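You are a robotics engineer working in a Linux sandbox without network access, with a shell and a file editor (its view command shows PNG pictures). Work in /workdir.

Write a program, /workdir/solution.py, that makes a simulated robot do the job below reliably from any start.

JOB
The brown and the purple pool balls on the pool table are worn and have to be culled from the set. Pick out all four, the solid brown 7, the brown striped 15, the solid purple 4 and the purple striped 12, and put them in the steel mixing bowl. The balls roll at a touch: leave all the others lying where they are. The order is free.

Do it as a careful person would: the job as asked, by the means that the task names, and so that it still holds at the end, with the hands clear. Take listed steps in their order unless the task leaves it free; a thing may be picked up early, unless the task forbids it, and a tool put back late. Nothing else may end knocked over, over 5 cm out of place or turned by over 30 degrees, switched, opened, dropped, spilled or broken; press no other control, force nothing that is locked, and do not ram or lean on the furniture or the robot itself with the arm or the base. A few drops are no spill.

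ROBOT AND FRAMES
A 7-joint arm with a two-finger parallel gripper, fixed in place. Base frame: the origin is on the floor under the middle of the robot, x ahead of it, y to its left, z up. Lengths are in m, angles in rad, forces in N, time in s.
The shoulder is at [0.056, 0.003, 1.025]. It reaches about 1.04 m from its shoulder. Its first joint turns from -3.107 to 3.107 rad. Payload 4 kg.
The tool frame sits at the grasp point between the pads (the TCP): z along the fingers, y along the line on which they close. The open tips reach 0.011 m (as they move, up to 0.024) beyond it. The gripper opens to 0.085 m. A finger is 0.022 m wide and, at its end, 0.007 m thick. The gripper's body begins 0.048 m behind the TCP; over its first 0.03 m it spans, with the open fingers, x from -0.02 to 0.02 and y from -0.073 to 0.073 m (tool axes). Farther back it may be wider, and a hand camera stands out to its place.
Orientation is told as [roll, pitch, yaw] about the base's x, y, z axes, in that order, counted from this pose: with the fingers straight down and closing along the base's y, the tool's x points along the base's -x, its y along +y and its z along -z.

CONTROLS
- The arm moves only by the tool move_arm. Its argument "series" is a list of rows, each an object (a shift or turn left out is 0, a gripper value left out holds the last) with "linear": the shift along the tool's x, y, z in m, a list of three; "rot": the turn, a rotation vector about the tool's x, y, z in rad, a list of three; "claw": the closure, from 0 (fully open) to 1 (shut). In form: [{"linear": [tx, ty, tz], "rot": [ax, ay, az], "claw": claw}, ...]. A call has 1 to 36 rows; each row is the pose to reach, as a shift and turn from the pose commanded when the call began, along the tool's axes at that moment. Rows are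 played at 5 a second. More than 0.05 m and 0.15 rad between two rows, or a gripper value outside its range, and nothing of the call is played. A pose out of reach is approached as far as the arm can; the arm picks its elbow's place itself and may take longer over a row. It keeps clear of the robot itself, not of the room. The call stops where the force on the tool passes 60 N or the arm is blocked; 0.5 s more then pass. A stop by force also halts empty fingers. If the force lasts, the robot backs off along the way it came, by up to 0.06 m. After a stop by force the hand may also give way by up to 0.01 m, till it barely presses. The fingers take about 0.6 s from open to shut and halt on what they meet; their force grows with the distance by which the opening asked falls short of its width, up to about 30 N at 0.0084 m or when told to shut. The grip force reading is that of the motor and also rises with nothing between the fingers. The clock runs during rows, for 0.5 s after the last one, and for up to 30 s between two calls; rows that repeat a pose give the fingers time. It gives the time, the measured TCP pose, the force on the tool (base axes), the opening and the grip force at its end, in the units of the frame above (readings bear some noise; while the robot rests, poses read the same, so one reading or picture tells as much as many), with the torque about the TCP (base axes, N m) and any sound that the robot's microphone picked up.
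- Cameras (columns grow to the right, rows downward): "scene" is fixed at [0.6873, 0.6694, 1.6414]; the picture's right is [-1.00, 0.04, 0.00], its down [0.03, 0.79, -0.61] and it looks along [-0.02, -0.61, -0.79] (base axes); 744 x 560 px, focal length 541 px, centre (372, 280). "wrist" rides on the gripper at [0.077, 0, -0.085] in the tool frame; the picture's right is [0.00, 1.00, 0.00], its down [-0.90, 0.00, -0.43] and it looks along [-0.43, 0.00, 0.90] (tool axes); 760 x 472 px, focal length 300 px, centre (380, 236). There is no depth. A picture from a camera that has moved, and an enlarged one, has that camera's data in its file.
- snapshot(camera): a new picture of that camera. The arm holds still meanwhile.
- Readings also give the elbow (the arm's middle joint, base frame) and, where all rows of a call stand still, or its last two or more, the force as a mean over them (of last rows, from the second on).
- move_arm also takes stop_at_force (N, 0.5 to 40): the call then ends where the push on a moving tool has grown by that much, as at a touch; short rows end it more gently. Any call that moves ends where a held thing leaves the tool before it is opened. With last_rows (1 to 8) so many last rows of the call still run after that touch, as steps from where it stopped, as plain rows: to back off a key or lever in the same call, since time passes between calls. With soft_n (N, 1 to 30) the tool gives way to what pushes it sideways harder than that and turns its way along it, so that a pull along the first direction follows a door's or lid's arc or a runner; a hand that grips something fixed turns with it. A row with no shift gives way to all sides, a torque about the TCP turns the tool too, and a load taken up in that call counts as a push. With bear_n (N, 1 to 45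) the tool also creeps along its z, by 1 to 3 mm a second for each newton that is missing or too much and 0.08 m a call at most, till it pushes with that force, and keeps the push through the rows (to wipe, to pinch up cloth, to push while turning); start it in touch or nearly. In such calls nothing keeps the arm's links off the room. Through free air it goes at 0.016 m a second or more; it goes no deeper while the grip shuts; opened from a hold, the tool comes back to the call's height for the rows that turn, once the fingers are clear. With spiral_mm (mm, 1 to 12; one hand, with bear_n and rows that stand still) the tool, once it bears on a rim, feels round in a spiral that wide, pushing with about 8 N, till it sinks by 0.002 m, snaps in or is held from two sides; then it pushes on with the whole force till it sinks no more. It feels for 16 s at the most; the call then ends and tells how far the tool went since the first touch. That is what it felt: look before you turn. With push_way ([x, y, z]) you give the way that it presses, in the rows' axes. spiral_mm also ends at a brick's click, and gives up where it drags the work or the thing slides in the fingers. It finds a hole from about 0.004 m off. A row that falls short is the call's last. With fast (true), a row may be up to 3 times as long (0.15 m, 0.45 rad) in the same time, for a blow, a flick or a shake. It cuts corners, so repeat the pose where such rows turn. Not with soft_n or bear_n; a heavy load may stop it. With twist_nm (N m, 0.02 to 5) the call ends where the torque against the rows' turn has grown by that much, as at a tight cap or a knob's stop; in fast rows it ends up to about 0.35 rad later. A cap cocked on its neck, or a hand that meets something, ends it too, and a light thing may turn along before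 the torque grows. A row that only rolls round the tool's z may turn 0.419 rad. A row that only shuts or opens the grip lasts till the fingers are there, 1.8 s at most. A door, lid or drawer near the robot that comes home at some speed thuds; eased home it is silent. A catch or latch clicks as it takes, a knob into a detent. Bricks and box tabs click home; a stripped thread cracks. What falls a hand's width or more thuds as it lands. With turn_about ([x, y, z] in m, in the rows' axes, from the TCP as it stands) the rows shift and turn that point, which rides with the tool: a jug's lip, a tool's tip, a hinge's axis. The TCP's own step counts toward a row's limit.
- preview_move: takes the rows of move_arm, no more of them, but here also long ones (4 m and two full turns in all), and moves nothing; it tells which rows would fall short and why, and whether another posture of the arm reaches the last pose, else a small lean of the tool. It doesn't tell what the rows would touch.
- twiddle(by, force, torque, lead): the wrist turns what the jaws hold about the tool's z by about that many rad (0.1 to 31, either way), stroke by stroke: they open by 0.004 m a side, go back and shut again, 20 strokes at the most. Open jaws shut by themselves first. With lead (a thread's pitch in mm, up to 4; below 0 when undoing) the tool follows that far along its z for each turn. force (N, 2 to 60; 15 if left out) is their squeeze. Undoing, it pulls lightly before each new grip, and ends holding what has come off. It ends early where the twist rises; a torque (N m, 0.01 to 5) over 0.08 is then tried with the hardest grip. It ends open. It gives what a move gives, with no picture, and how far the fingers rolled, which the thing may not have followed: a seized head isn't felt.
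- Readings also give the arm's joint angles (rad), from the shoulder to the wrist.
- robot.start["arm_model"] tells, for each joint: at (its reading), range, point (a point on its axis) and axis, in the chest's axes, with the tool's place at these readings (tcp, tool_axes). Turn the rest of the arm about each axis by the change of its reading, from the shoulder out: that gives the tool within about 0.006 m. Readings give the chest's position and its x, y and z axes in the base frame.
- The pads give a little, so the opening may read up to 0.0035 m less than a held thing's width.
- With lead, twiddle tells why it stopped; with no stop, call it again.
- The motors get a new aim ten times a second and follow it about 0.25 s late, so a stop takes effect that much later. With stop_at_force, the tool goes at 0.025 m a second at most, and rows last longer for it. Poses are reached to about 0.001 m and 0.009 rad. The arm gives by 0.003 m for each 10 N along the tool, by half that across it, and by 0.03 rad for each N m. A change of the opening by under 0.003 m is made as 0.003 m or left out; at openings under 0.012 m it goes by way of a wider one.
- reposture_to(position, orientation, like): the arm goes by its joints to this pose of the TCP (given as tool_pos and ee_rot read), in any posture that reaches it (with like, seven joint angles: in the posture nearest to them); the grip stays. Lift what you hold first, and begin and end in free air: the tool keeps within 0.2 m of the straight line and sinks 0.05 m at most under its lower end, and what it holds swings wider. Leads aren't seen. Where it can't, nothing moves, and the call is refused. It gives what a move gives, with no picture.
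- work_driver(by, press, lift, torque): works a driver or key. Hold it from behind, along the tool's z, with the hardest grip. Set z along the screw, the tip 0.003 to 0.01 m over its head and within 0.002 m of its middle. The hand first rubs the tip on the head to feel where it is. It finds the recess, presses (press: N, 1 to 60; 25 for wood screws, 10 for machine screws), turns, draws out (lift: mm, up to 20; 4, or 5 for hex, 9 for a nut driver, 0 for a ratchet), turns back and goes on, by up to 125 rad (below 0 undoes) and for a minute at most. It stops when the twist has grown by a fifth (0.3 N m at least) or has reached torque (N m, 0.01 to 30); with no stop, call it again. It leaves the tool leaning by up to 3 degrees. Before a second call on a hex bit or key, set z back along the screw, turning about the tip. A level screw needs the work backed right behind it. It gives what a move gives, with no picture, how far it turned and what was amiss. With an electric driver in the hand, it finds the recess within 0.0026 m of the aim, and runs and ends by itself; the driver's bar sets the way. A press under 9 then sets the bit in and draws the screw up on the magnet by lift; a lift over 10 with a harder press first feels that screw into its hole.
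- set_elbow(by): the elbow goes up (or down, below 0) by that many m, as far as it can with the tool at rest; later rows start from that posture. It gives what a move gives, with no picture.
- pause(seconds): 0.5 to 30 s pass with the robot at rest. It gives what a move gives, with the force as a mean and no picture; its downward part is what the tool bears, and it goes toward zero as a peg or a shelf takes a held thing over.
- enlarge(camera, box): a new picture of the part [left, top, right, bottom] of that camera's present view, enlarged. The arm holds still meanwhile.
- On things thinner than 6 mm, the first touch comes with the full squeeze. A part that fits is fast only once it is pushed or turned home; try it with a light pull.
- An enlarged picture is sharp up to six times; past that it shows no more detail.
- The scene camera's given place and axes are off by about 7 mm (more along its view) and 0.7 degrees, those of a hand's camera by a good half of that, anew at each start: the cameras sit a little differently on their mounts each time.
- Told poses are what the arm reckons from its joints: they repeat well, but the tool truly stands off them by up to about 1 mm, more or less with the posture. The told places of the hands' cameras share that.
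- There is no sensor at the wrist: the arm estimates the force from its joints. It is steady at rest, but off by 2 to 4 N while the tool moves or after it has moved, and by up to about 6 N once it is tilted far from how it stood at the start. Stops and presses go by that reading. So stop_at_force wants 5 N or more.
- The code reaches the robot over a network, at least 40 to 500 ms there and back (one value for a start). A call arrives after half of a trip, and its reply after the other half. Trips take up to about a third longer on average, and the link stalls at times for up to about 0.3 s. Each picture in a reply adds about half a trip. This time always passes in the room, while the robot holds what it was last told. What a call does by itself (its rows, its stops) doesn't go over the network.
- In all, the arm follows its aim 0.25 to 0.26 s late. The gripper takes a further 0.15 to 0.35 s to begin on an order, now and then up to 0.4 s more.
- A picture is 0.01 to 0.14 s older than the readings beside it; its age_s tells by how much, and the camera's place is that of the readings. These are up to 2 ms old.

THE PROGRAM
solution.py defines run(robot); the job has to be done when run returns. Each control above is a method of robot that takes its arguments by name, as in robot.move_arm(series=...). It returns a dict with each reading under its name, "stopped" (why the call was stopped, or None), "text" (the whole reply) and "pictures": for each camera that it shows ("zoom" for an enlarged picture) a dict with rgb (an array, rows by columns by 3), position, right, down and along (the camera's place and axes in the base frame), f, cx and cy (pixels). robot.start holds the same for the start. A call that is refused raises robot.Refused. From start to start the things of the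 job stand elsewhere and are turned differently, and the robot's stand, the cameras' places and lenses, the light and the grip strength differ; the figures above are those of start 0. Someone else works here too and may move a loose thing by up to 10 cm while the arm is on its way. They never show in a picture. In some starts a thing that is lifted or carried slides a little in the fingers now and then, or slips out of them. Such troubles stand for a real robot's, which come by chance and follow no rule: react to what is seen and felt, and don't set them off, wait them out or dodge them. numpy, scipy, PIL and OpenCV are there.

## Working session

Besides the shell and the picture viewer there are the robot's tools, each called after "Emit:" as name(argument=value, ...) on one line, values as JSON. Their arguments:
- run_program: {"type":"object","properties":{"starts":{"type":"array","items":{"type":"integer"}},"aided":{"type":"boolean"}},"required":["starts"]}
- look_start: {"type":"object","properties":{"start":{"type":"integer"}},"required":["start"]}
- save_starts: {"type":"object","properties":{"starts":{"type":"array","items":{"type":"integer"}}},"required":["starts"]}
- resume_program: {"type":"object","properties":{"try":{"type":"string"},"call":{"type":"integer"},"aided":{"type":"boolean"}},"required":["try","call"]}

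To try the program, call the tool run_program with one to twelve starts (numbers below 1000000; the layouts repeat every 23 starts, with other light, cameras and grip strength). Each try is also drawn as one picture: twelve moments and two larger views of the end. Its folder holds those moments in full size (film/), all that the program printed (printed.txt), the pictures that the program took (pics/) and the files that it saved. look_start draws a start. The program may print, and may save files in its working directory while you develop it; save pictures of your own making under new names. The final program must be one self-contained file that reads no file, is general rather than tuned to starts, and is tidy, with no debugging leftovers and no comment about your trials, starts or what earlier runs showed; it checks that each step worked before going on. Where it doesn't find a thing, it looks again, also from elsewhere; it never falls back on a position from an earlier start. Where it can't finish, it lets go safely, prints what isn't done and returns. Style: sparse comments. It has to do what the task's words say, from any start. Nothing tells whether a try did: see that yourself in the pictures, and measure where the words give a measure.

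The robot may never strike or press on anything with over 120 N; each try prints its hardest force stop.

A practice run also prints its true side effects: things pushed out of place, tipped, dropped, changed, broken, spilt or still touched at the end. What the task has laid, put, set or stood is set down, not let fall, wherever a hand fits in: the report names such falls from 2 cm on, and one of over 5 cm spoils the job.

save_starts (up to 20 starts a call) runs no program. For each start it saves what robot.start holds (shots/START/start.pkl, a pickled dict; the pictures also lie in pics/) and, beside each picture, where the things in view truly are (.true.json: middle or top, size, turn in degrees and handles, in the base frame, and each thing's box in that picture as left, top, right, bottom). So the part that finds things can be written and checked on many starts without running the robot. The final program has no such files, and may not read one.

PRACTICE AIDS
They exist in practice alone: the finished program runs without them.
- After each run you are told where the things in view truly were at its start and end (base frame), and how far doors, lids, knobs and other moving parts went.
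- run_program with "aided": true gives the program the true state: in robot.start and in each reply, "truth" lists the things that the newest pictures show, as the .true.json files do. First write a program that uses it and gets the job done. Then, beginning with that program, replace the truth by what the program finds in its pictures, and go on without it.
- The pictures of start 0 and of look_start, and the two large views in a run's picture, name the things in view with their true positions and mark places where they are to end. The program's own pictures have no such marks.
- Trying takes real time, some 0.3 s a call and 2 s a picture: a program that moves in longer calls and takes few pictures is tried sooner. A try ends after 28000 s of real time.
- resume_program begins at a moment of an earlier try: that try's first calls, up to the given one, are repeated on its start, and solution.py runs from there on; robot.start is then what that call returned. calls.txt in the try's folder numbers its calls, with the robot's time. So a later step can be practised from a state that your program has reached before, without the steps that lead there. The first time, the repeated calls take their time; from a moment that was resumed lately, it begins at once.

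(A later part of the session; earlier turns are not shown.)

Emit:
run_program(starts=[0], aided=true)

```text
start 0: the program crashed; ended at 26 s after 8 calls; force stops 0; side effects: none; picture: runs/007_start0/film.png
truly, at the start (base frame, m): pool ball middle [0.742, -0.095, 0.799], turned -107.0 degrees; mixing bowl top [0.711, 0.388, 0.774], turned -98.0 degrees; pool ball middle [0.803, -0.244, 0.799], turned -91.0 degrees; pool ball middle [0.958, -0.059, 0.799], turned 67.0 degrees; pool ball middle [0.989, -0.006, 0.799], turned -50.0 degrees
truly, at the end (base frame, m): pool ball middle [0.742, -0.095, 0.799], turned -107.0 degrees; mixing bowl top [0.711, 0.388, 0.774], turned -98.0 degrees; pool ball middle [0.803, -0.244, 0.799], turned -91.0 degrees; pool ball middle [0.958, -0.059, 0.799], turned 67.0 degrees; pool ball middle [0.989, -0.006, 0.799], turned -50.0 degrees; pool ball middle [0.928, -0.112, 0.799], turned -28.0 degrees; pool ball middle [1.019, -0.059, 0.799], turned -176.0 degrees; pool ball middle [1.019, 0.047, 0.799], turned 50.0 degrees; pool ball middle [1.05, -0.006, 0.799], turned 112.0 degrees; pool ball middle [1.05, -0.112, 0.799], turned -126.0 degrees; pool ball middle [1.08, -0.059, 0.799], turned 123.0 degrees; pool ball middle [1.05, 0.1, 0.799], turned -37.0 degrees; pool ball middle [1.08, 0.047, 0.799], turned 140.0 degrees; pool ball middle [1.111, -0.006, 0.799], turned -112.0 degrees; pool ball middle [1.111, -0.112, 0.799], turned 153.0 degrees; pool ball middle [1.141, -0.059, 0.799], turned 120.0 degrees
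Traceback (most recent call last):
  File "solution.py", line 1046, in run
    try: _run(Spy())
         ~~~~^^^^^^^
  File "solution.py", line 991, in run
    job.work()
    ~~~~~~~~^^
  File "solution.py", line 979, in work
    self.cull_one()
    ~~~~~~~~~~~~~^^
  File "solution.py", line 1018, in g
    try: r = f(self, *a, **k)
             ~^^^^^^^^^^^^^^^
  File "solution.py", line 956, in cull_one
    ball, grasp = self.choose()
                  ~~~~~~~~~~~^^
  File "solution.py", line 1018, in g
    try: r = f(self, *a, **k)
             ~^^^^^^^^^^^^^^^
  File "solution.py", line 849, in choose
    for ball in sorted(self.targets(), key=lambda b: (-min(table.elbow_room(b.at, b), 0.03).round(2),
                ~~~~~~^^^^^^^^^^^^^^^^^^^^^^^^^^^^^^^^^^^^^^^^^^^^^^^^^^^^^^^^^^^^^^^^^^^^^^^^^^^^^^^
  File "solution.py", line 849, in <lambda>
    for ball in sorted(self.targets(), key=lambda b: (-min(table.elbow_room(b.at, b), 0.03).round(2),
                                                       ^^^^^^^^^^^^^^^^^^^^^^^^^^^^^^^^^^^^^^^^^^
AttributeError: 'float' object has no attribute 'round'
```

```bash
cd /workdir; cat $(ls -d runs/*/ | tail -1)trace.txt
```

```text
[  1   9.0] reposture_to
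[  8  25.2] get_bearings mount [-0.1  1.9  7.5  1.8 -1.9  1.9] level 0.7981 balls 15 ['blu', 'blu', 'bro', 'bro', 'gre', 'gre', 'ora', 'ora', 'pla', 'pur', 'pur', 'red', 'red', 'yel', 'yel'] bowl [710.4 386.7 892.5] cpu 14.7
```

```bash
cd /workdir && cat dev/build.sh && cat dev/p1_base.py && cat dev/p2_vision.py
```

```text
cd /workdir; cat dev/p1_base.py dev/p2_vision.py dev/p3_arm.py dev/p4_table.py dev/p5_job.py > dev/clean.py
if [ "$1" = clean ]; then cp dev/clean.py solution.py; else cat dev/clean.py dev/hooks.py $1 > solution.py; fi
python3 -c "import ast;ast.parse(open('solution.py').read())"
"""Cull the brown and the purple pool balls into the steel mixing bowl."""
import cv2
import numpy as np
from scipy import ndimage
from scipy.optimize import least_squares
from scipy.spatial.transform import Rotation

BALL = 0.0286           # radius of a pool ball
USUAL_CLOTH = 0.77      # height of a pool table: a first guess, measured later
RIM_RADIUS, RIM_HEIGHT = 0.128, 0.123
BOWL_WALL = np.array([(0.0, 0.004), (0.045, 0.004), (0.068, 0.018), (0.088, 0.042), (0.105, 0.075), (0.121, 0.123)])
WANTED = {"brown": 2, "purple": 2}
UP = np.array([0.0, 0.0, 1.0])
FINGERS_DOWN = np.diag([-1.0, 1.0, -1.0])
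FULL_OPEN = 0.0853
CAMERA_AT = np.array([0.077, 0.0, -0.085])
CAMERA_AXES = np.array([[0.0, -0.9026, -0.4305], [1.0, 0.0, 0.0], [0.0, -0.4305, 0.9026]])
CONTRASTS = np.float32([[0.133, 1, 0], [0.133, -1, -1], [0.133, 0, 1]])   # lightness, red - green, blue - green
PAINTS = {"brown": (-0.16, 0.46, -0.30), "orange": (-0.04, 0.60, -0.70), "yellow": (0.04, 0.22, -0.85),
          "red": (-0.14, 0.95, -0.03), "purple": (-0.1, 0.39, 0.66), "blue": (-0.1, -0.28, 0.5),
          "green": (-0.15, -0.2, -0.22)}                                   # contrasts to the cloth
# Edges of an open pad in mm of the tool frame: from, to, and the way to the lighter side.
PAD_EDGES = [((-11, 42.65, -18), (-11, 42.65, 3), (0, -1, 0)), ((-5, 42.65, 11), (6, 42.65, 11), (0, -1, 0)),
             ((11, 44, -20), (11, 44, 4), (0, 1, 0)), ((11, 49.2, -22), (11, 49.2, -2), (0, -1, 0)),
             ((11, 45, -26.5), (11, 48.5, -26.5), (0, 0, 1))]


def unit(v):
    return v / np.linalg.norm(v, axis=-1, keepdims=True)


def turn(vector):
    return Rotation.from_rotvec(vector).as_matrix()


def level_way(heading):
    return np.stack([np.cos(heading), np.sin(heading), np.zeros_like(heading)], -1)


def apart(a, b):
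    return np.linalg.norm((np.asarray(a) - b)[..., :2], axis=-1)


def hand_axes(heading, tilt, roll=0.0):
    """Fingers lean by tilt from straight down toward heading; at no roll the camera is on top."""
    angles = np.stack(np.broadcast_arrays(heading, np.pi - tilt, roll + np.pi), -1)
    return Rotation.from_euler("ZYZ", angles).as_matrix()


def in_tool(points, at, axes):
    return (points - at[..., None, :]) @ axes


def ring(centre, radii, count=120):
    ways = level_way(np.linspace(0, 2 * np.pi, count, endpoint=False))
    return centre + np.asarray(radii)[:, None] * ways[:, None]


def optimise(score, low, high, rounds=22):
    """Differential evolution; score takes many candidates at once."""
    rng = np.random.default_rng(0)
    crowd = rng.uniform(low, high, (900, len(low)))
    values = score(crowd)
    for _ in range(rounds):
        best = np.argsort(-values)[:90]
        crowd, values = crowd[best], values[best]
        a, b, c = crowd[rng.integers(0, [[30], [90], [90]], (3, 130))]
        fresh = np.clip(a + rng.uniform(0.2, 0.8, (130, 1)) * (b - c), low, high)
        crowd, values = np.vstack([crowd, fresh]), np.append(values, score(fresh))
    return crowd[values.argmax()]


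class Hand:
    """The gripper at one opening, as convex outlines in the tool's y and z, drawn out along x."""

    def __init__(self, opening):
        h = 500 * opening
        t = np.sqrt(57.5 ** 2 - (h - 5.65) ** 2) - 33
        parts = [
            (-11, 11, [(h, t), (h + 7.5, t), (h + 7.5, t - 37.5), (h, t - 37.5)]),
            (-7.5, 7.5, [(h + 7, t - 6), (h + 11.5, t - 6), (h + 13.5, t - 9), (h + 31, t - 48), (h + 3, t - 50)]),
            (-13.5, 13.5, [(h + 21, t - 45), (h + 28, t - 45), (h + 32, t - 49), (69, -86), (55, -87)]),
            (-14, 14, [(h + 4, t - 38), (h + 10, t - 38), (h + 14, t - 44), (18, -82), (7, -76)]),
            (-19, 19, [(h - 7, t - 52), (h + 4, t - 58), (18, -82), (7, -76)]),
            (-16, 16, [(0, -48), (18, -48), (43, -80), (43, -100), (0, -100)]),
            (-40, 40, [(0, -99), (40, -99), (46, -330), (0, -330)]),
            (-55, -30, [(0, -82), (17, -82), (17, -122), (0, -122)]),
            (38, 98, [(0, -84), (22, -84), (46, -140), (46, -172), (0, -172)]),
        ]
        self.tip = t / 1000
        self.parts = [(lo / 1000, hi / 1000, np.array(p) / 1000) for lo, hi, p in parts]
        self.solids = [np.array([(x, side * y, z) for x in (lo, hi) for y, z in p])
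                       for lo, hi, p in self.parts for side in (1, -1)]
        self.corners = np.vstack(self.solids)

    def distance(self, points):
        best = np.full(points.shape[:-1], np.inf)
        x, y, z = points[..., 0], np.abs(points[..., 1:2]), points[..., 2:]
        for lo, hi, p in self.parts:
            ey, ez = (np.roll(p, -1, 0) - p).T
            dy, dz = y - p[:, 0], z - p[:, 1]
            s = np.clip((dy * ey + dz * ez) / (ey ** 2 + ez ** 2), 0, 1)
            square = ((dy - s * ey) ** 2 + (dz - s * ez) ** 2).min(-1)
            square[(ey * dz - ez * dy <= 0).all(-1)] = 0
            best = np.minimum(best, square + np.maximum(0, np.maximum(lo - x, x - hi)) ** 2)
        return np.sqrt(best)


class View:
    """One picture with its camera; `hidden` marks pixels that the hand covers."""

    def __init__(self, picture):
        self.rgb = np.asarray(picture["rgb"], np.float32)
        self.f, self.centre = picture["f"], np.array([picture["cx"], picture["cy"]])
        self.told_at = np.array(picture["position"], float)
        axes = np.column_stack([picture[k] for k in ("right", "down", "along")])
        self.told_axes = Rotation.from_matrix(axes).as_matrix()
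        self.at, self.axes = self.told_at, self.told_axes
        self.hidden = np.zeros(self.rgb.shape[:2], np.uint8)
        self.smooth = cv2.GaussianBlur(self.rgb, (0, 0), 0.8)
        self.tone = np.log(self.smooth + 14) @ CONTRASTS

    def correct(self, mount):
        self.at = self.told_at + self.told_axes @ mount[:3]
        self.axes = self.told_axes @ turn(mount[3:])

    def tool(self):
        axes = self.told_axes @ CAMERA_AXES.T
        return self.told_at - axes @ CAMERA_AT, axes

    def shift(self, by):
        self.at, self.told_at = self.at + by, self.told_at + by

    def pixels(self, points):
        q = (points - self.at) @ self.axes
        return self.centre + self.f * q[..., :2] / np.maximum(q[..., 2:], 1e-3) - 0.5

    def rays(self, pixels):
        q = (pixels + 0.5 - self.centre) / self.f
        return unit(np.concatenate([q, np.ones_like(q[..., :1])], -1) @ self.axes.T)

    def sample(self, image, points, outside=0):
        uv = self.pixels(points).astype(np.float32).reshape(-1, points.shape[-2], 2)
        got = cv2.remap(image, uv, None, cv2.INTER_LINEAR, borderValue=outside)
        return got.reshape(points.shape[:-1] + image.shape[2:])

    def shows(self, points):
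        return self.sample(self.hidden, points, 255) == 0

    def hide(self, points, margin):
        points = points[(points - self.at) @ self.axes[:, 2] > 0.005]
        if len(points) > 2:
            hull = cv2.convexHull(np.round(self.pixels(points)).astype(np.int32))
            cv2.fillConvexPoly(self.hidden, hull, 255)
            cv2.polylines(self.hidden, [hull], True, 255, 2 * margin)

    def outline(self, centre, scales, count=72):
        """Points on rings that appear round a ball's middle; scale 1 is its outline."""
        way = centre - self.at
        far = np.linalg.norm(way)
        u = unit(np.cross(way, self.axes[:, 0]))
        v = np.cross(way / far, u)
        a = np.linspace(0, 2 * np.pi, count, endpoint=False)[:, None, None]
        radius = BALL * far / np.sqrt(max(far ** 2 - BALL ** 2, 1e-6))
        return centre + radius * np.asarray(scales)[:, None] * (np.cos(a) * u + np.sin(a) * v)

    def covered(self, points, centres, margin=1.06):
        """Which lines of sight pass through any of these balls."""
        rays = unit(points - self.at)
        result = np.zeros(points.shape[:-1], bool)
        for c in centres:
            result |= np.linalg.norm(np.cross(rays, c - self.at), axis=-1) < margin * BALL
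        return result

    def edges(self):
        """Edge pixels: their lines of sight, the normals of their tangent planes and weights."""
        tone = cv2.GaussianBlur(self.tone, (0, 0), 1.0)
        gx, gy = cv2.Scharr(tone, -1, 1, 0) / 32, cv2.Scharr(tone, -1, 0, 1) / 32
        xx, yy, xy = (gx * gx).sum(-1), (gy * gy).sum(-1), (gx * gy).sum(-1)
        size = np.sqrt(np.hypot(xx - yy, 2 * xy))
        v, u = np.nonzero((size > 0.015) & (self.hidden == 0))
        angle = 0.5 * np.arctan2(2 * xy[v, u], (xx - yy)[v, u])
        du, dv = np.cos(angle), np.sin(angle)
        crest = np.ones(len(u), bool)
        for s in (1, -1):
            crest &= size[v, u] >= ndimage.map_coordinates(size, [v + s * dv, u + s * du], order=1)
        spot = np.column_stack([u, v])[crest].astype(float)
        rays = self.rays(spot)
        normals = unit(np.cross(rays, self.rays(spot + np.column_stack([-dv, du])[crest])))
        down = rays[:, 2] < -0.25
        return rays[down], normals[down], np.minimum(size[v, u][crest] / 0.05, 1)[down]


def peaks(places, weights, cell, count):
    """The places (x, y) where votes pile up, best first."""
    half = 1.4
    n = int(2 * half / cell)
    votes = np.histogram2d(*places[:, :2].T, n, [[-half, half]] * 2, weights=weights)[0]
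    votes = cv2.GaussianBlur(votes, (0, 0), 1.2)
    i, j = np.nonzero((votes == ndimage.maximum_filter(votes, 7)) & (votes > 0))
    best = np.argsort(-votes[i, j])[:count]
    return (np.column_stack([i, j])[best] + 0.5) * 2 * half / n - half


class Sighting:
    """A ball's outline, fitted in one view with its middle at a given level."""

    def __init__(self, view, guess, others=()):
        self.view, self.at, self.support, self.quality = view, np.array(guess, float), 0.0, 0.0
        far = np.linalg.norm(self.at - view.at)
        self.nearer = [c for c in others if np.linalg.norm(c - view.at) < far]
        self.pixel = far / view.f
        self.radius = self.usual_radius = BALL - 0.4 * self.pixel
        for width in (0.22, 0.12, 0.06):
            if not self.fit(max(width, 2.5 * self.pixel / BALL)):
                self.support = self.quality = 0.0
                return

    def fit(self, width):
        view = self.view
        step = 0.5 * self.pixel / BALL
        offsets = step * np.arange(-round(width / step) - 1, round(width / step) + 2)
        scales = self.radius / BALL + offsets
        rings = view.outline(self.at, scales)
        rim = view.outline(self.at, [1.0])[:, 0]
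        free = view.shows(rings).all(1) & ~view.covered(rim, self.nearer)
        self.visible = free.mean()
        if self.visible < 0.3:
            return False
        colour = ndimage.uniform_filter1d(view.sample(view.smooth, rings), 3, axis=0, mode="wrap")[free]
        change = (colour[:, 2:] - colour[:, :-2]) / (colour.mean((1, 2), keepdims=True) + 20)
        slope = np.linalg.norm(change @ CONTRASTS, axis=-1)
        k = np.clip((slope * (1 - 0.5 * (offsets[1:-1] / width) ** 2)).argmax(1), 1, slope.shape[1] - 2)
        a, b, c = (slope[np.arange(len(k)), k + d] for d in (-1, 0, 1))
        crest = (b >= a) & (b >= c) & (b > 0.025)
        if crest.sum() < 12:
            return False
        scale = scales[k + 1] + step * np.clip(0.5 * (c - a) / np.maximum(2 * b - a - c, 1e-6), -1, 1)
        rays = unit(self.at + scale[:, None] * (rim[free] - self.at) - view.at)[crest]
        for tolerance in (3, 2, 1, 0.7, 0.7):
            off = self.at - view.at
            off = off - (rays @ off)[:, None] * rays
            miss = np.linalg.norm(off, axis=1) - self.radius
            weight = np.sqrt(np.minimum(10 * b[crest], 1)) / (1 + (miss / (tolerance * self.pixel)) ** 2)
            rows = np.column_stack([unit(off)[:, :2], -np.ones(len(off))]) * weight[:, None]
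            shift = np.linalg.lstsq(np.vstack([rows, [0, 0, 2]]),
                                    np.append(miss * weight, 2 * (self.radius - self.usual_radius)), rcond=None)[0]
            self.at[:2] -= shift[:2]
            self.radius -= shift[2]
        good = np.abs(miss) < 0.8 * self.pixel + 0.0002
        self.support = good.sum() / free.sum()
        self.quality = self.support * self.visible
        self.bearing = unit(self.at - view.at) @ view.axes
        self.range = np.linalg.norm(self.at - view.at) * self.usual_radius / self.radius
        self.by_size = view.at + self.range * unit(self.at - view.at)
        return good.sum() >= 12 and abs(self.radius - self.usual_radius) < self.pixel + 0.05 * BALL

    def read_colour(self, cloth):
        view = self.view
        spots = view.outline(self.at, np.sqrt(np.linspace(0.02, 0.86, 14)))
        free = view.shows(spots) & ~view.covered(spots, self.nearer)
        rgb, tone = view.sample(view.rgb, spots)[free], view.sample(view.tone, spots)[free]
        self.clothy = like_cloth(tone, cloth).mean() if len(rgb) > 100 else 1.0
        vivid = np.hypot(tone[:, 1] - 0.5 * cloth[1], tone[:, 2] - 0.5 * cloth[2] - 0.08) > 0.3
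        painted = vivid & (rgb.min(1) < 190) & (tone[:, 0] > cloth[0] - 0.33)
        self.colour, self.certainty = "plain", 0.1
        if painted.sum() > 0.07 * free.size:
            paint = np.median(tone[painted], 0) - cloth
            self.colour = min(PAINTS, key=lambda name: np.linalg.norm(paint - PAINTS[name]))
            self.certainty = painted.sum() / free.size

    def misses(self, centre, at, axes):
        """How far a ball at centre is off this sighting, across and along the line of sight, in sigmas."""
        ray = axes @ self.bearing
        across = np.cross(centre - at, ray) / (0.0002 + 0.4 * self.pixel)
        along = ((centre - at) @ ray - self.range) / (0.4 * self.pixel * self.range / BALL)
        return self.quality * np.append(across, self.quality * along)


def like_cloth(tone, cloth):
    off = tone - cloth
    return (np.hypot(off[..., 1], off[..., 2]) < 0.11) & (off[..., 0] < 0.22) & (off[..., 0] > -0.3)


def cloth_tone(view):
    """The commonest greenish tone of the picture."""
    tone = cv2.blur(view.tone, (7, 7))[::4, ::4][view.hidden[::4, ::4] == 0]
    green = tone[(tone[:, 1] < 0.03) & (tone[:, 2] < 0.03) & (tone[:, 1] + tone[:, 2] < -0.12)]
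    return np.median(green if len(green) > 200 else tone, 0)


def find_balls(view, level, expected=(), cloth=None, within=None):
    rays, normals, weights = view.edges()
    votes, shares = [], []
    for side in (BALL, -BALL):
        far = (level - view.at[2] - side * normals[:, 2]) / rays[:, 2]
        votes.append(view.at + far[:, None] * rays + side * normals)
        shares.append(weights * far * (rays @ view.axes[:, 2]) ** 1.5)
    guesses = [c[:2] for c in expected] + list(peaks(np.vstack(votes), np.concatenate(shares), 0.003, 70))
    guesses = [g for g in guesses if within is None or apart(g, within[:2]) < 0.085]
    cloth = cloth_tone(view) if cloth is None else cloth
    found = []
    for _ in range(3):
        known = [s.at for s in found]
        guesses = [g for g in guesses if all(apart(c[:2], g) > 1.7 * BALL for c in known)]
        tried = [Sighting(view, [*g, level], known) for g in guesses]
        for s in sorted((s for s in tried if s.support > 0.55), key=lambda s: -s.quality):
            s.read_colour(cloth)
            if (s.clothy < 0.45 and s.quality > 0.33
                    and all(apart(s.at, o.at) > 1.85 * BALL for o in found)):
                found.append(s)
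        if len(found) == len(known):
            break
    final = [Sighting(view, s.at, [o.at for o in found if o is not s]) for s in found]
    final = [s for s in final if s.support > 0.5]
    for s in final:
        s.read_colour(cloth)
    return final


def fit_rim(view, guess):
    """The middle of the bowl's rim near a guess, and the share of the rim that backs it."""
    centre, radius = np.array(guess, float), RIM_RADIUS
    step = 0.5 * np.linalg.norm(centre - view.at) / view.f
    for width in (0.02, 0.012, 0.008):
        radii = radius + step * np.arange(-round(width / step) - 1, round(width / step) + 2)
        rings = ring(centre, radii)
        free = view.shows(rings).all(1)
        if free.mean() < 0.35:
            return centre, 0.0
        tone = view.sample(view.tone, rings)[free]
        slope = np.linalg.norm(tone[:, 2:] - tone[:, :-2], axis=-1)
        k = slope.argmax(1) + 1
        spots, strong = rings[free][np.arange(len(k)), k], slope.max(1) > 0.04
        if strong.sum() < 25:
            return centre, 0.0
        fit = least_squares(lambda p: np.append(apart(spots[strong, :2], p[:2]) - p[2], 2 * (p[2] - RIM_RADIUS)),
                            [*centre[:2], radius], loss="cauchy", f_scale=0.003)
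        centre[:2], radius = fit.x[:2], fit.x[2]
    along = np.linalg.norm(view.sample(view.tone, ring(centre, [0.85 * radius]))[free, 0, 1:], axis=-1)
    backed = (np.abs(fit.fun[:-1]) < 0.004).sum() / free.sum()
    steel = np.median(along) < 0.4 and abs(radius - RIM_RADIUS) < 0.015
    return centre, backed * min(1.0, free.mean() + 0.35) * steel


def find_bowl(view, level, expected=None):
    rays, normals, weights = view.edges()
    far = (level - view.at[2]) / rays[:, 2]
    spots, inward = (view.at + far[:, None] * rays)[:, :2], unit(normals[:, :2])
    votes = np.vstack([spots + side * RIM_RADIUS * inward for side in (1, -1)])
    weights = np.tile(weights ** 2 * np.minimum(far, 1.2) * (far > 0), 2)
    guesses = list(peaks(votes, weights, 0.005, 10)) + ([] if expected is None else [expected[:2]])
    fits = [fit_rim(view, [*guess, level]) for guess in guesses]
    return max(fits, key=lambda fit: fit[1], default=(None, 0.0))


def pad_offset(view, grey):
    """Where the open pads show in the picture, less where they should, in the tool's axes."""
    at, axes = view.tool()
    sides = [(np.linspace(a, b, 12) * [1, s, 1], np.tile(np.multiply(n, [1, s, 1]), (12, 1)))
             for a, b, n in PAD_EDGES for s in (1, -1)]
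    edge, lighter = (np.vstack(part) / 1000 for part in zip(*sides))
    offset = np.zeros(3)
    for span, width in ((0.015, 1.0), (0.003, 0.5), (0.0006, 0.4)):
        tries = offset + span * np.mgrid[-1:1:25j, -1:1:25j, -1:1:25j].reshape(3, -1).T
        light, dark = (view.sample(grey, at + (tries[:, None] + edge + w * lighter) @ axes.T) for w in (width, -width))
        contrast = np.clip(light - dark, -60, 110).mean(1)
        offset = tries[contrast.argmax()]
    return offset if contrast.max() > 15 else np.zeros(3)
```

```bash
cd /workdir && cat dev/p3_arm.py dev/p4_table.py dev/hooks.py
```

```text
class Trouble(Exception):
    pass


class Arm:
    """Moves in base coordinates; `at` and `axes` are measured, `aim` is the pose last commanded."""

    def __init__(self, robot):
        self.robot = robot
        self.bias = np.zeros(3)
        self.note(robot.start)
        self.aim = self.at, self.axes
        model = robot.start["arm_model"]
        joints = np.array(model["point"]) @ np.array(robot.start["chest axes"]) + robot.start["chest position"]
        self.shoulder = np.array([*joints[0, :2], joints[1, 2]])
        self.hand_length = np.linalg.norm(np.subtract(model["tcp"], model["point"][5]))
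        self.reach = 0.728

    def note(self, reply):
        self.at = reply["tool_pos"] + self.bias
        self.axes = Rotation.from_euler("xyz", reply["ee_rot"]).as_matrix() @ FINGERS_DOWN
        self.opening = reply["gripper_width"]
        self.elbow = np.array(reply["elbow"])

    def anchor(self, at):
        """Count further moves from where a picture shows the tool to be."""
        self.bias = self.bias + at - self.at
        self.at, self.aim = at, (at, self.aim[1])

    def heading(self, point):
        return np.arctan2(point[1] - self.shoulder[1], point[0] - self.shoulder[0])

    def wrist(self, at, axes):
        return at - self.hand_length * axes[..., 2]

    def overreach(self, at, axes):
        return np.linalg.norm(self.wrist(at, axes) - self.shoulder, axis=-1) - self.reach

    def within_reach(self, at, axes):
        excess = max(0.0, self.overreach(at, axes))
        return at - excess * unit(self.wrist(at, axes) - self.shoulder), axes

    def steps(self, poses, stride):
        steps, (at, axes) = [], self.aim
        for to, to_axes in poses:
            spin = Rotation.from_matrix(axes.T @ to_axes).as_rotvec()
            count = int(max(np.linalg.norm(to - at) / stride, np.linalg.norm(spin) / 0.12)) + 1
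            steps += [(at + (to - at) * k / count, axes @ turn(spin * k / count)) for k in range(1, count + 1)]
            at, axes = to, to_axes
        return steps

    def posture(self, at, axes):
        """Go to a pose by the joints, with the elbow up."""
        angles = Rotation.from_matrix(axes @ FINGERS_DOWN).as_euler("xyz")
        like = [-float(self.heading(at)), 0.4, 0, 1.2, 0, 1.0, 0]
        self.note(self.robot.reposture_to(position=(at - self.bias).tolist(), orientation=angles.tolist(), like=like))
        self.aim = self.at, self.axes

    def move(self, *poses, speed=0.2, opening=None, settle=1, **options):
        """Go through the poses in straight lines; returns why it stopped early, or None."""
        steps = self.steps(poses, 0.2 * speed)
        steps += steps[-1:] * settle
        grip = {} if opening is None else {"claw": float(np.clip(1 - opening / FULL_OPEN, 0, 1))}
        for first in range(0, len(steps), 36):
            at, axes = self.aim
            chunk = steps[first:first + 36]
            rows = [{"linear": ((p - at) @ axes).tolist(),
                     "rot": Rotation.from_matrix(axes.T @ r).as_rotvec().tolist(), **grip} for p, r in chunk]
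            reply = self.robot.move_arm(series=rows, **options)
            self.note(reply)
            self.aim = chunk[-1]
            astray = (np.linalg.norm(self.at - self.aim[0]) > 0.005
                      or Rotation.from_matrix(self.axes.T @ self.aim[1]).magnitude() > 0.03)
            if reply["stopped"] or astray:
                self.aim = self.at, self.axes
                return reply["stopped"] or "fell short"
        return None

    def set_opening(self, opening, wait=3):
        self.move(self.aim, opening=opening, settle=wait)

    def pause(self, seconds):
        self.note(self.robot.pause(seconds=seconds))

    def keep_elbow_up(self):
        if self.elbow[2] < self.shoulder[2] + 0.06:
            self.note(self.robot.set_elbow(by=0.15))

    def sight(self, target, distance, heading, tilt, roll=0.0, above=0.1):
        """A pose within reach that has the target in the clear part of the wrist picture."""
        ahead = CAMERA_AXES @ unit(np.array([0, -above, 1]))
        for lean in np.arange(tilt, 1.3, 0.05):
            axes = hand_axes(heading, lean, roll)
            at = target - axes @ (CAMERA_AT + distance * ahead)
            if self.overreach(at, axes) < -0.01:
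                break
        return self.within_reach(at, axes)


class Ball:
    def __init__(self, sighting):
        self.at, self.weight, self.votes, self.seen = sighting.at.copy(), 0.0, {}, 0

    def see(self, s):
        weight = (s.quality / s.pixel) ** 2
        old = 0.5 * self.weight if apart(s.at, self.at) < 0.002 + 3 * s.pixel / s.quality else 0.0
        self.at, self.weight = (old * self.at + weight * s.at) / (old + weight), old + weight
        self.votes[s.colour] = self.votes.get(s.colour, 0.0) + s.certainty ** 2
        self.seen += 1
        self.sighting = s

    @property
    def colour(self):
        return max(self.votes, key=self.votes.get)


class Table:
    """What is known of the balls on the cloth and of the bowl."""

    def __init__(self):
        self.level = USUAL_CLOTH + BALL
        self.balls, self.bowl, self.cloth_tone = [], None, None

    @property
    def cloth(self):
        return self.level - BALL

    def match(self, sighting, within=0.02):
        ball = min(self.balls, key=lambda b: apart(b.at, sighting.at), default=None)
        return ball if ball and apart(ball.at, sighting.at) < within else None

    def spot_bowl(self, view):
        level = self.cloth + RIM_HEIGHT
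        if view.at[2] < level + 0.1:
            return False
        centre, backing = find_bowl(view, level, self.bowl)
        if backing > 0.5:
            self.bowl = centre
        return backing > 0.5

    def bowl_shell(self, count=28):
        rows = [ring(self.bowl + (z - RIM_HEIGHT) * UP, [r + 0.007], count)[:, 0] for r, z in BOWL_WALL[[2, 4, 5]]]
        return np.vstack(rows)

    def sightings(self, view):
        mask = view.hidden.copy()
        if self.bowl is not None and apart(self.bowl, view.at) < 0.75:
            view.hide(self.bowl_shell(), 3)
        found = find_balls(view, self.level, [b.at for b in self.balls])
        view.hidden = mask
        return found

    def register(self, view, found):
        """Take out the arm's own small error at this view, by the balls already known."""
        pairs = [(b, s) for s in found if (b := self.match(s, 0.008))]
        if not pairs:
            return found
        shift = least_squares(lambda d: np.concatenate([s.misses(b.at, view.at + d, view.axes) for b, s in pairs]
                                                       + [d / 0.003]), np.zeros(3), loss="cauchy", x_scale=0.001).x
        view.shift(shift)
        for s in found:
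            ray = view.axes @ s.bearing
            s.at = view.at + ray * (self.level - view.at[2]) / ray[2]
        return found

    def absorb(self, view, found):
        fresh = []
        for s in found:
            ball = self.match(s)
            if ball is None:
                ball = Ball(s)
                self.balls.append(ball)
            ball.see(s)
            fresh.append(ball)
        self.balls = [b for b in self.balls if b in fresh or not self.gone(b, view, [s.at for s in found])]

    def gone(self, ball, view, found):
        if any(apart(ball.at, c) < 1.7 * BALL for c in found):
            return True
        spots = view.outline(ball.at, [0.25, 0.5, 0.7], 24)
        free = view.shows(spots) & ~view.covered(spots, found)
        tone = view.sample(cv2.blur(view.tone, (5, 5)), spots)[free]
        return free.mean() > 0.7 and like_cloth(tone, cloth_tone(view)).mean() > 0.75

    def room(self, at, axes, hand, skip=None, held=None):
        """The least gap between the hand, or a ball held at `held`, and anything on the table."""
        gaps = [(axes[..., 2, :] @ hand.corners.T).min(-1) + at[..., 2] - self.cloth]
        middle = at.reshape(-1, 3).mean(0)
        span = apart(at, middle).max()
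        balls = np.reshape([b.at for b in self.balls if b is not skip and apart(b.at, middle) < span + 0.3], (-1, 3))
        shell = self.bowl_shell() if self.bowl is not None else np.zeros((0, 3))
        shell = shell[apart(shell, middle) < span + 0.36]
        for points, radius in ((balls, BALL), (shell, 0.012)):
            if len(points):
                local = in_tool(points, at, axes)
                gaps.append(hand.distance(local).min(-1) - radius)
                if held is not None:
                    gaps.append(np.linalg.norm(local - held, axis=-1).min(-1) - radius - BALL)
        return np.min(gaps, 0)

    def forearm_room(self, wrist, shoulder):
        if self.bowl is None:
            return np.ones(wrist.shape[:-1])
        off = ring(self.bowl, [RIM_RADIUS], 24)[:, 0] - shoulder
        line = (wrist - shoulder)[..., None, :]
        share = np.clip((off * line).sum(-1) / (line * line).sum(-1), 0, 1)
        return np.linalg.norm(off - share[..., None] * line, axis=-1).min(-1) - 0.065

    def elbow_room(self, spots, skip):
        """The gap between a ball at each of these spots and the nearest other thing."""
        others = np.reshape([b.at for b in self.balls if b is not skip], (-1, 3))
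        gaps = np.min(apart(spots[..., None, :], others), -1, initial=1.0) - 2 * BALL
        return gaps if self.bowl is None else np.minimum(gaps, apart(spots, self.bowl) - 0.08 - BALL)

    def resting_height(self, spots, inside):
        """The height of the middle of a ball let down into the bowl at these spots."""
        r = np.linspace(0, BOWL_WALL[-1, 0], 120)
        lift = BALL ** 2 - (apart(spots, self.bowl)[..., None] - r) ** 2
        height = self.cloth + np.where(lift > 0, np.interp(r, *BOWL_WALL.T) + np.sqrt(np.abs(lift)), 0).max(-1)
        for other in inside:
            lift = (2 * BALL + 0.001) ** 2 - apart(spots, other) ** 2
            height = np.maximum(height, np.where(lift > 0, other[2] + np.sqrt(np.abs(lift)), 0))
        return height



# ---- development hooks ----
import pickle, time, traceback, builtins
_run = run
def run(robot):
    np.set_printoptions(precision=1, suppress=True, linewidth=200)
    out = open("trace.txt", "w"); LOG = []; st = {"t": 0, "n": 0, "truth": None}
    def say(*a): builtins.print(f"[{st['n']:3d} {st['t']:5.1f}]", *a, file=out, flush=True)
    class Spy:
        start = robot.start; Refused = robot.Refused
        def __getattr__(self, name):
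            def call(**k):
                r = getattr(robot, name)(**k); st["n"] += 1; st["t"] = r.get("time", st["t"])
                if "truth" in r: st["truth"] = r["truth"]
                LOG.append((name, k, {a: b for a, b in r.items() if a != "pictures"}))
                if r.get("stopped") or "sound" in r.get("text", "") or "heard" in r.get("text", ""):
                    say(name, "STOP", r.get("stopped"), [l for l in r["text"].split("\n") if "sound" in l or "heard" in l], r.get("tool_pos"), r.get("gripper_width"))
                if name in ("reposture_to", "set_elbow"): say(name)
                return r
            return call
    def wrap(cls, name, after):
        f = getattr(cls, name)
        def g(self, *a, **k):
            t0 = time.process_time()
            try: r = f(self, *a, **k)
            except Trouble as e:
                if not hasattr(e, "said"): e.said = 1; say("TROUBLE in", name, e)
                raise
            m = after(self, r, *a, **k)
            if m is not None: say(name, m, "cpu %.1f" % (time.process_time() - t0))
            return r
        setattr(cls, name, g)
    mm = lambda v: np.round(np.array(v) * 1000, 1)
    def ang(j, R):
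        z = R[:, 2]; h = np.arctan2(z[1], z[0]); t = np.arccos(-z[2]); r = Rotation.from_matrix(hand_axes(h, t).T @ R).as_rotvec()[2]
        return np.degrees([h, t, r]).round()
    first = {}
    def bear(j, r):
        first.update({id(b): (b, b.at.copy()) for b in j.table.balls})
        return f"mount {mm(j.mount)} level {j.table.level:.4f} balls {len(j.table.balls)} {sorted(b.colour[:3] for b in j.table.balls)} bowl {mm(j.table.bowl) if j.table.bowl is not None else None}"
    wrap(Job, "get_bearings", bear)
    wrap(Job, "choose", lambda j, r: f"{r[0].colour} {mm(r[0].at[:2])} firm {r[1].firm} room {mm(r[1].room)} seat {mm(r[1].seat)} ang {ang(j, r[1].axes)} exit {mm(r[1].exit)}")
    wrap(Job, "take", lambda j, r, b, g: f"held {mm(j.held)} err {mm(j.held - g.seat)} w {j.arm.opening} q {[l[2] for l in LOG if 'joint angles' in l[2]][-1]['joint angles']}")
    wrap(Job, "ball_in_hand", lambda j, r, v: f"held {mm(j.held)} w {j.arm.opening}")
    def looked(j, v):
        moved = [(b.colour, float(mm(apart(b.at, p)))) for b, p in first.values() if b in j.table.balls and b.colour not in WANTED and apart(b.at, p) > 0.002]
        return f"n {sum(b.sighting.view is v for b in j.table.balls)}/{len(j.table.balls)} bias {mm(j.arm.bias)} at {mm(j.arm.at)} moved {moved}"
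    wrap(Job, "look", looked)
    wrap(Job, "look_into_bowl", lambda j, r: f"bowl {mm(j.table.bowl[:2])} " + str([(s.colour, mm(s.by_size - [*j.table.bowl[:2], j.table.cloth]).round().tolist(), round(float(s.quality), 2)) for s in r]))
    wrap(Job, "plan_release", lambda j, r, ins: f"spot {mm(r[0] + r[1] @ j.held - [*j.table.bowl[:2], j.table.cloth])} ang {ang(j, r[1])}")
    for n in ("put_in_bowl", "draw_out", "search", "cull_one"): wrap(Job, n, lambda j, r, *a, **k: None)
    wrap(Arm, "move", lambda a, r, *p, **k: f"{r} {mm(a.at - p[-1][0])}" if r else None)
    try: _run(Spy())
    finally: pickle.dump(LOG, open("log.pkl", "wb"))
```

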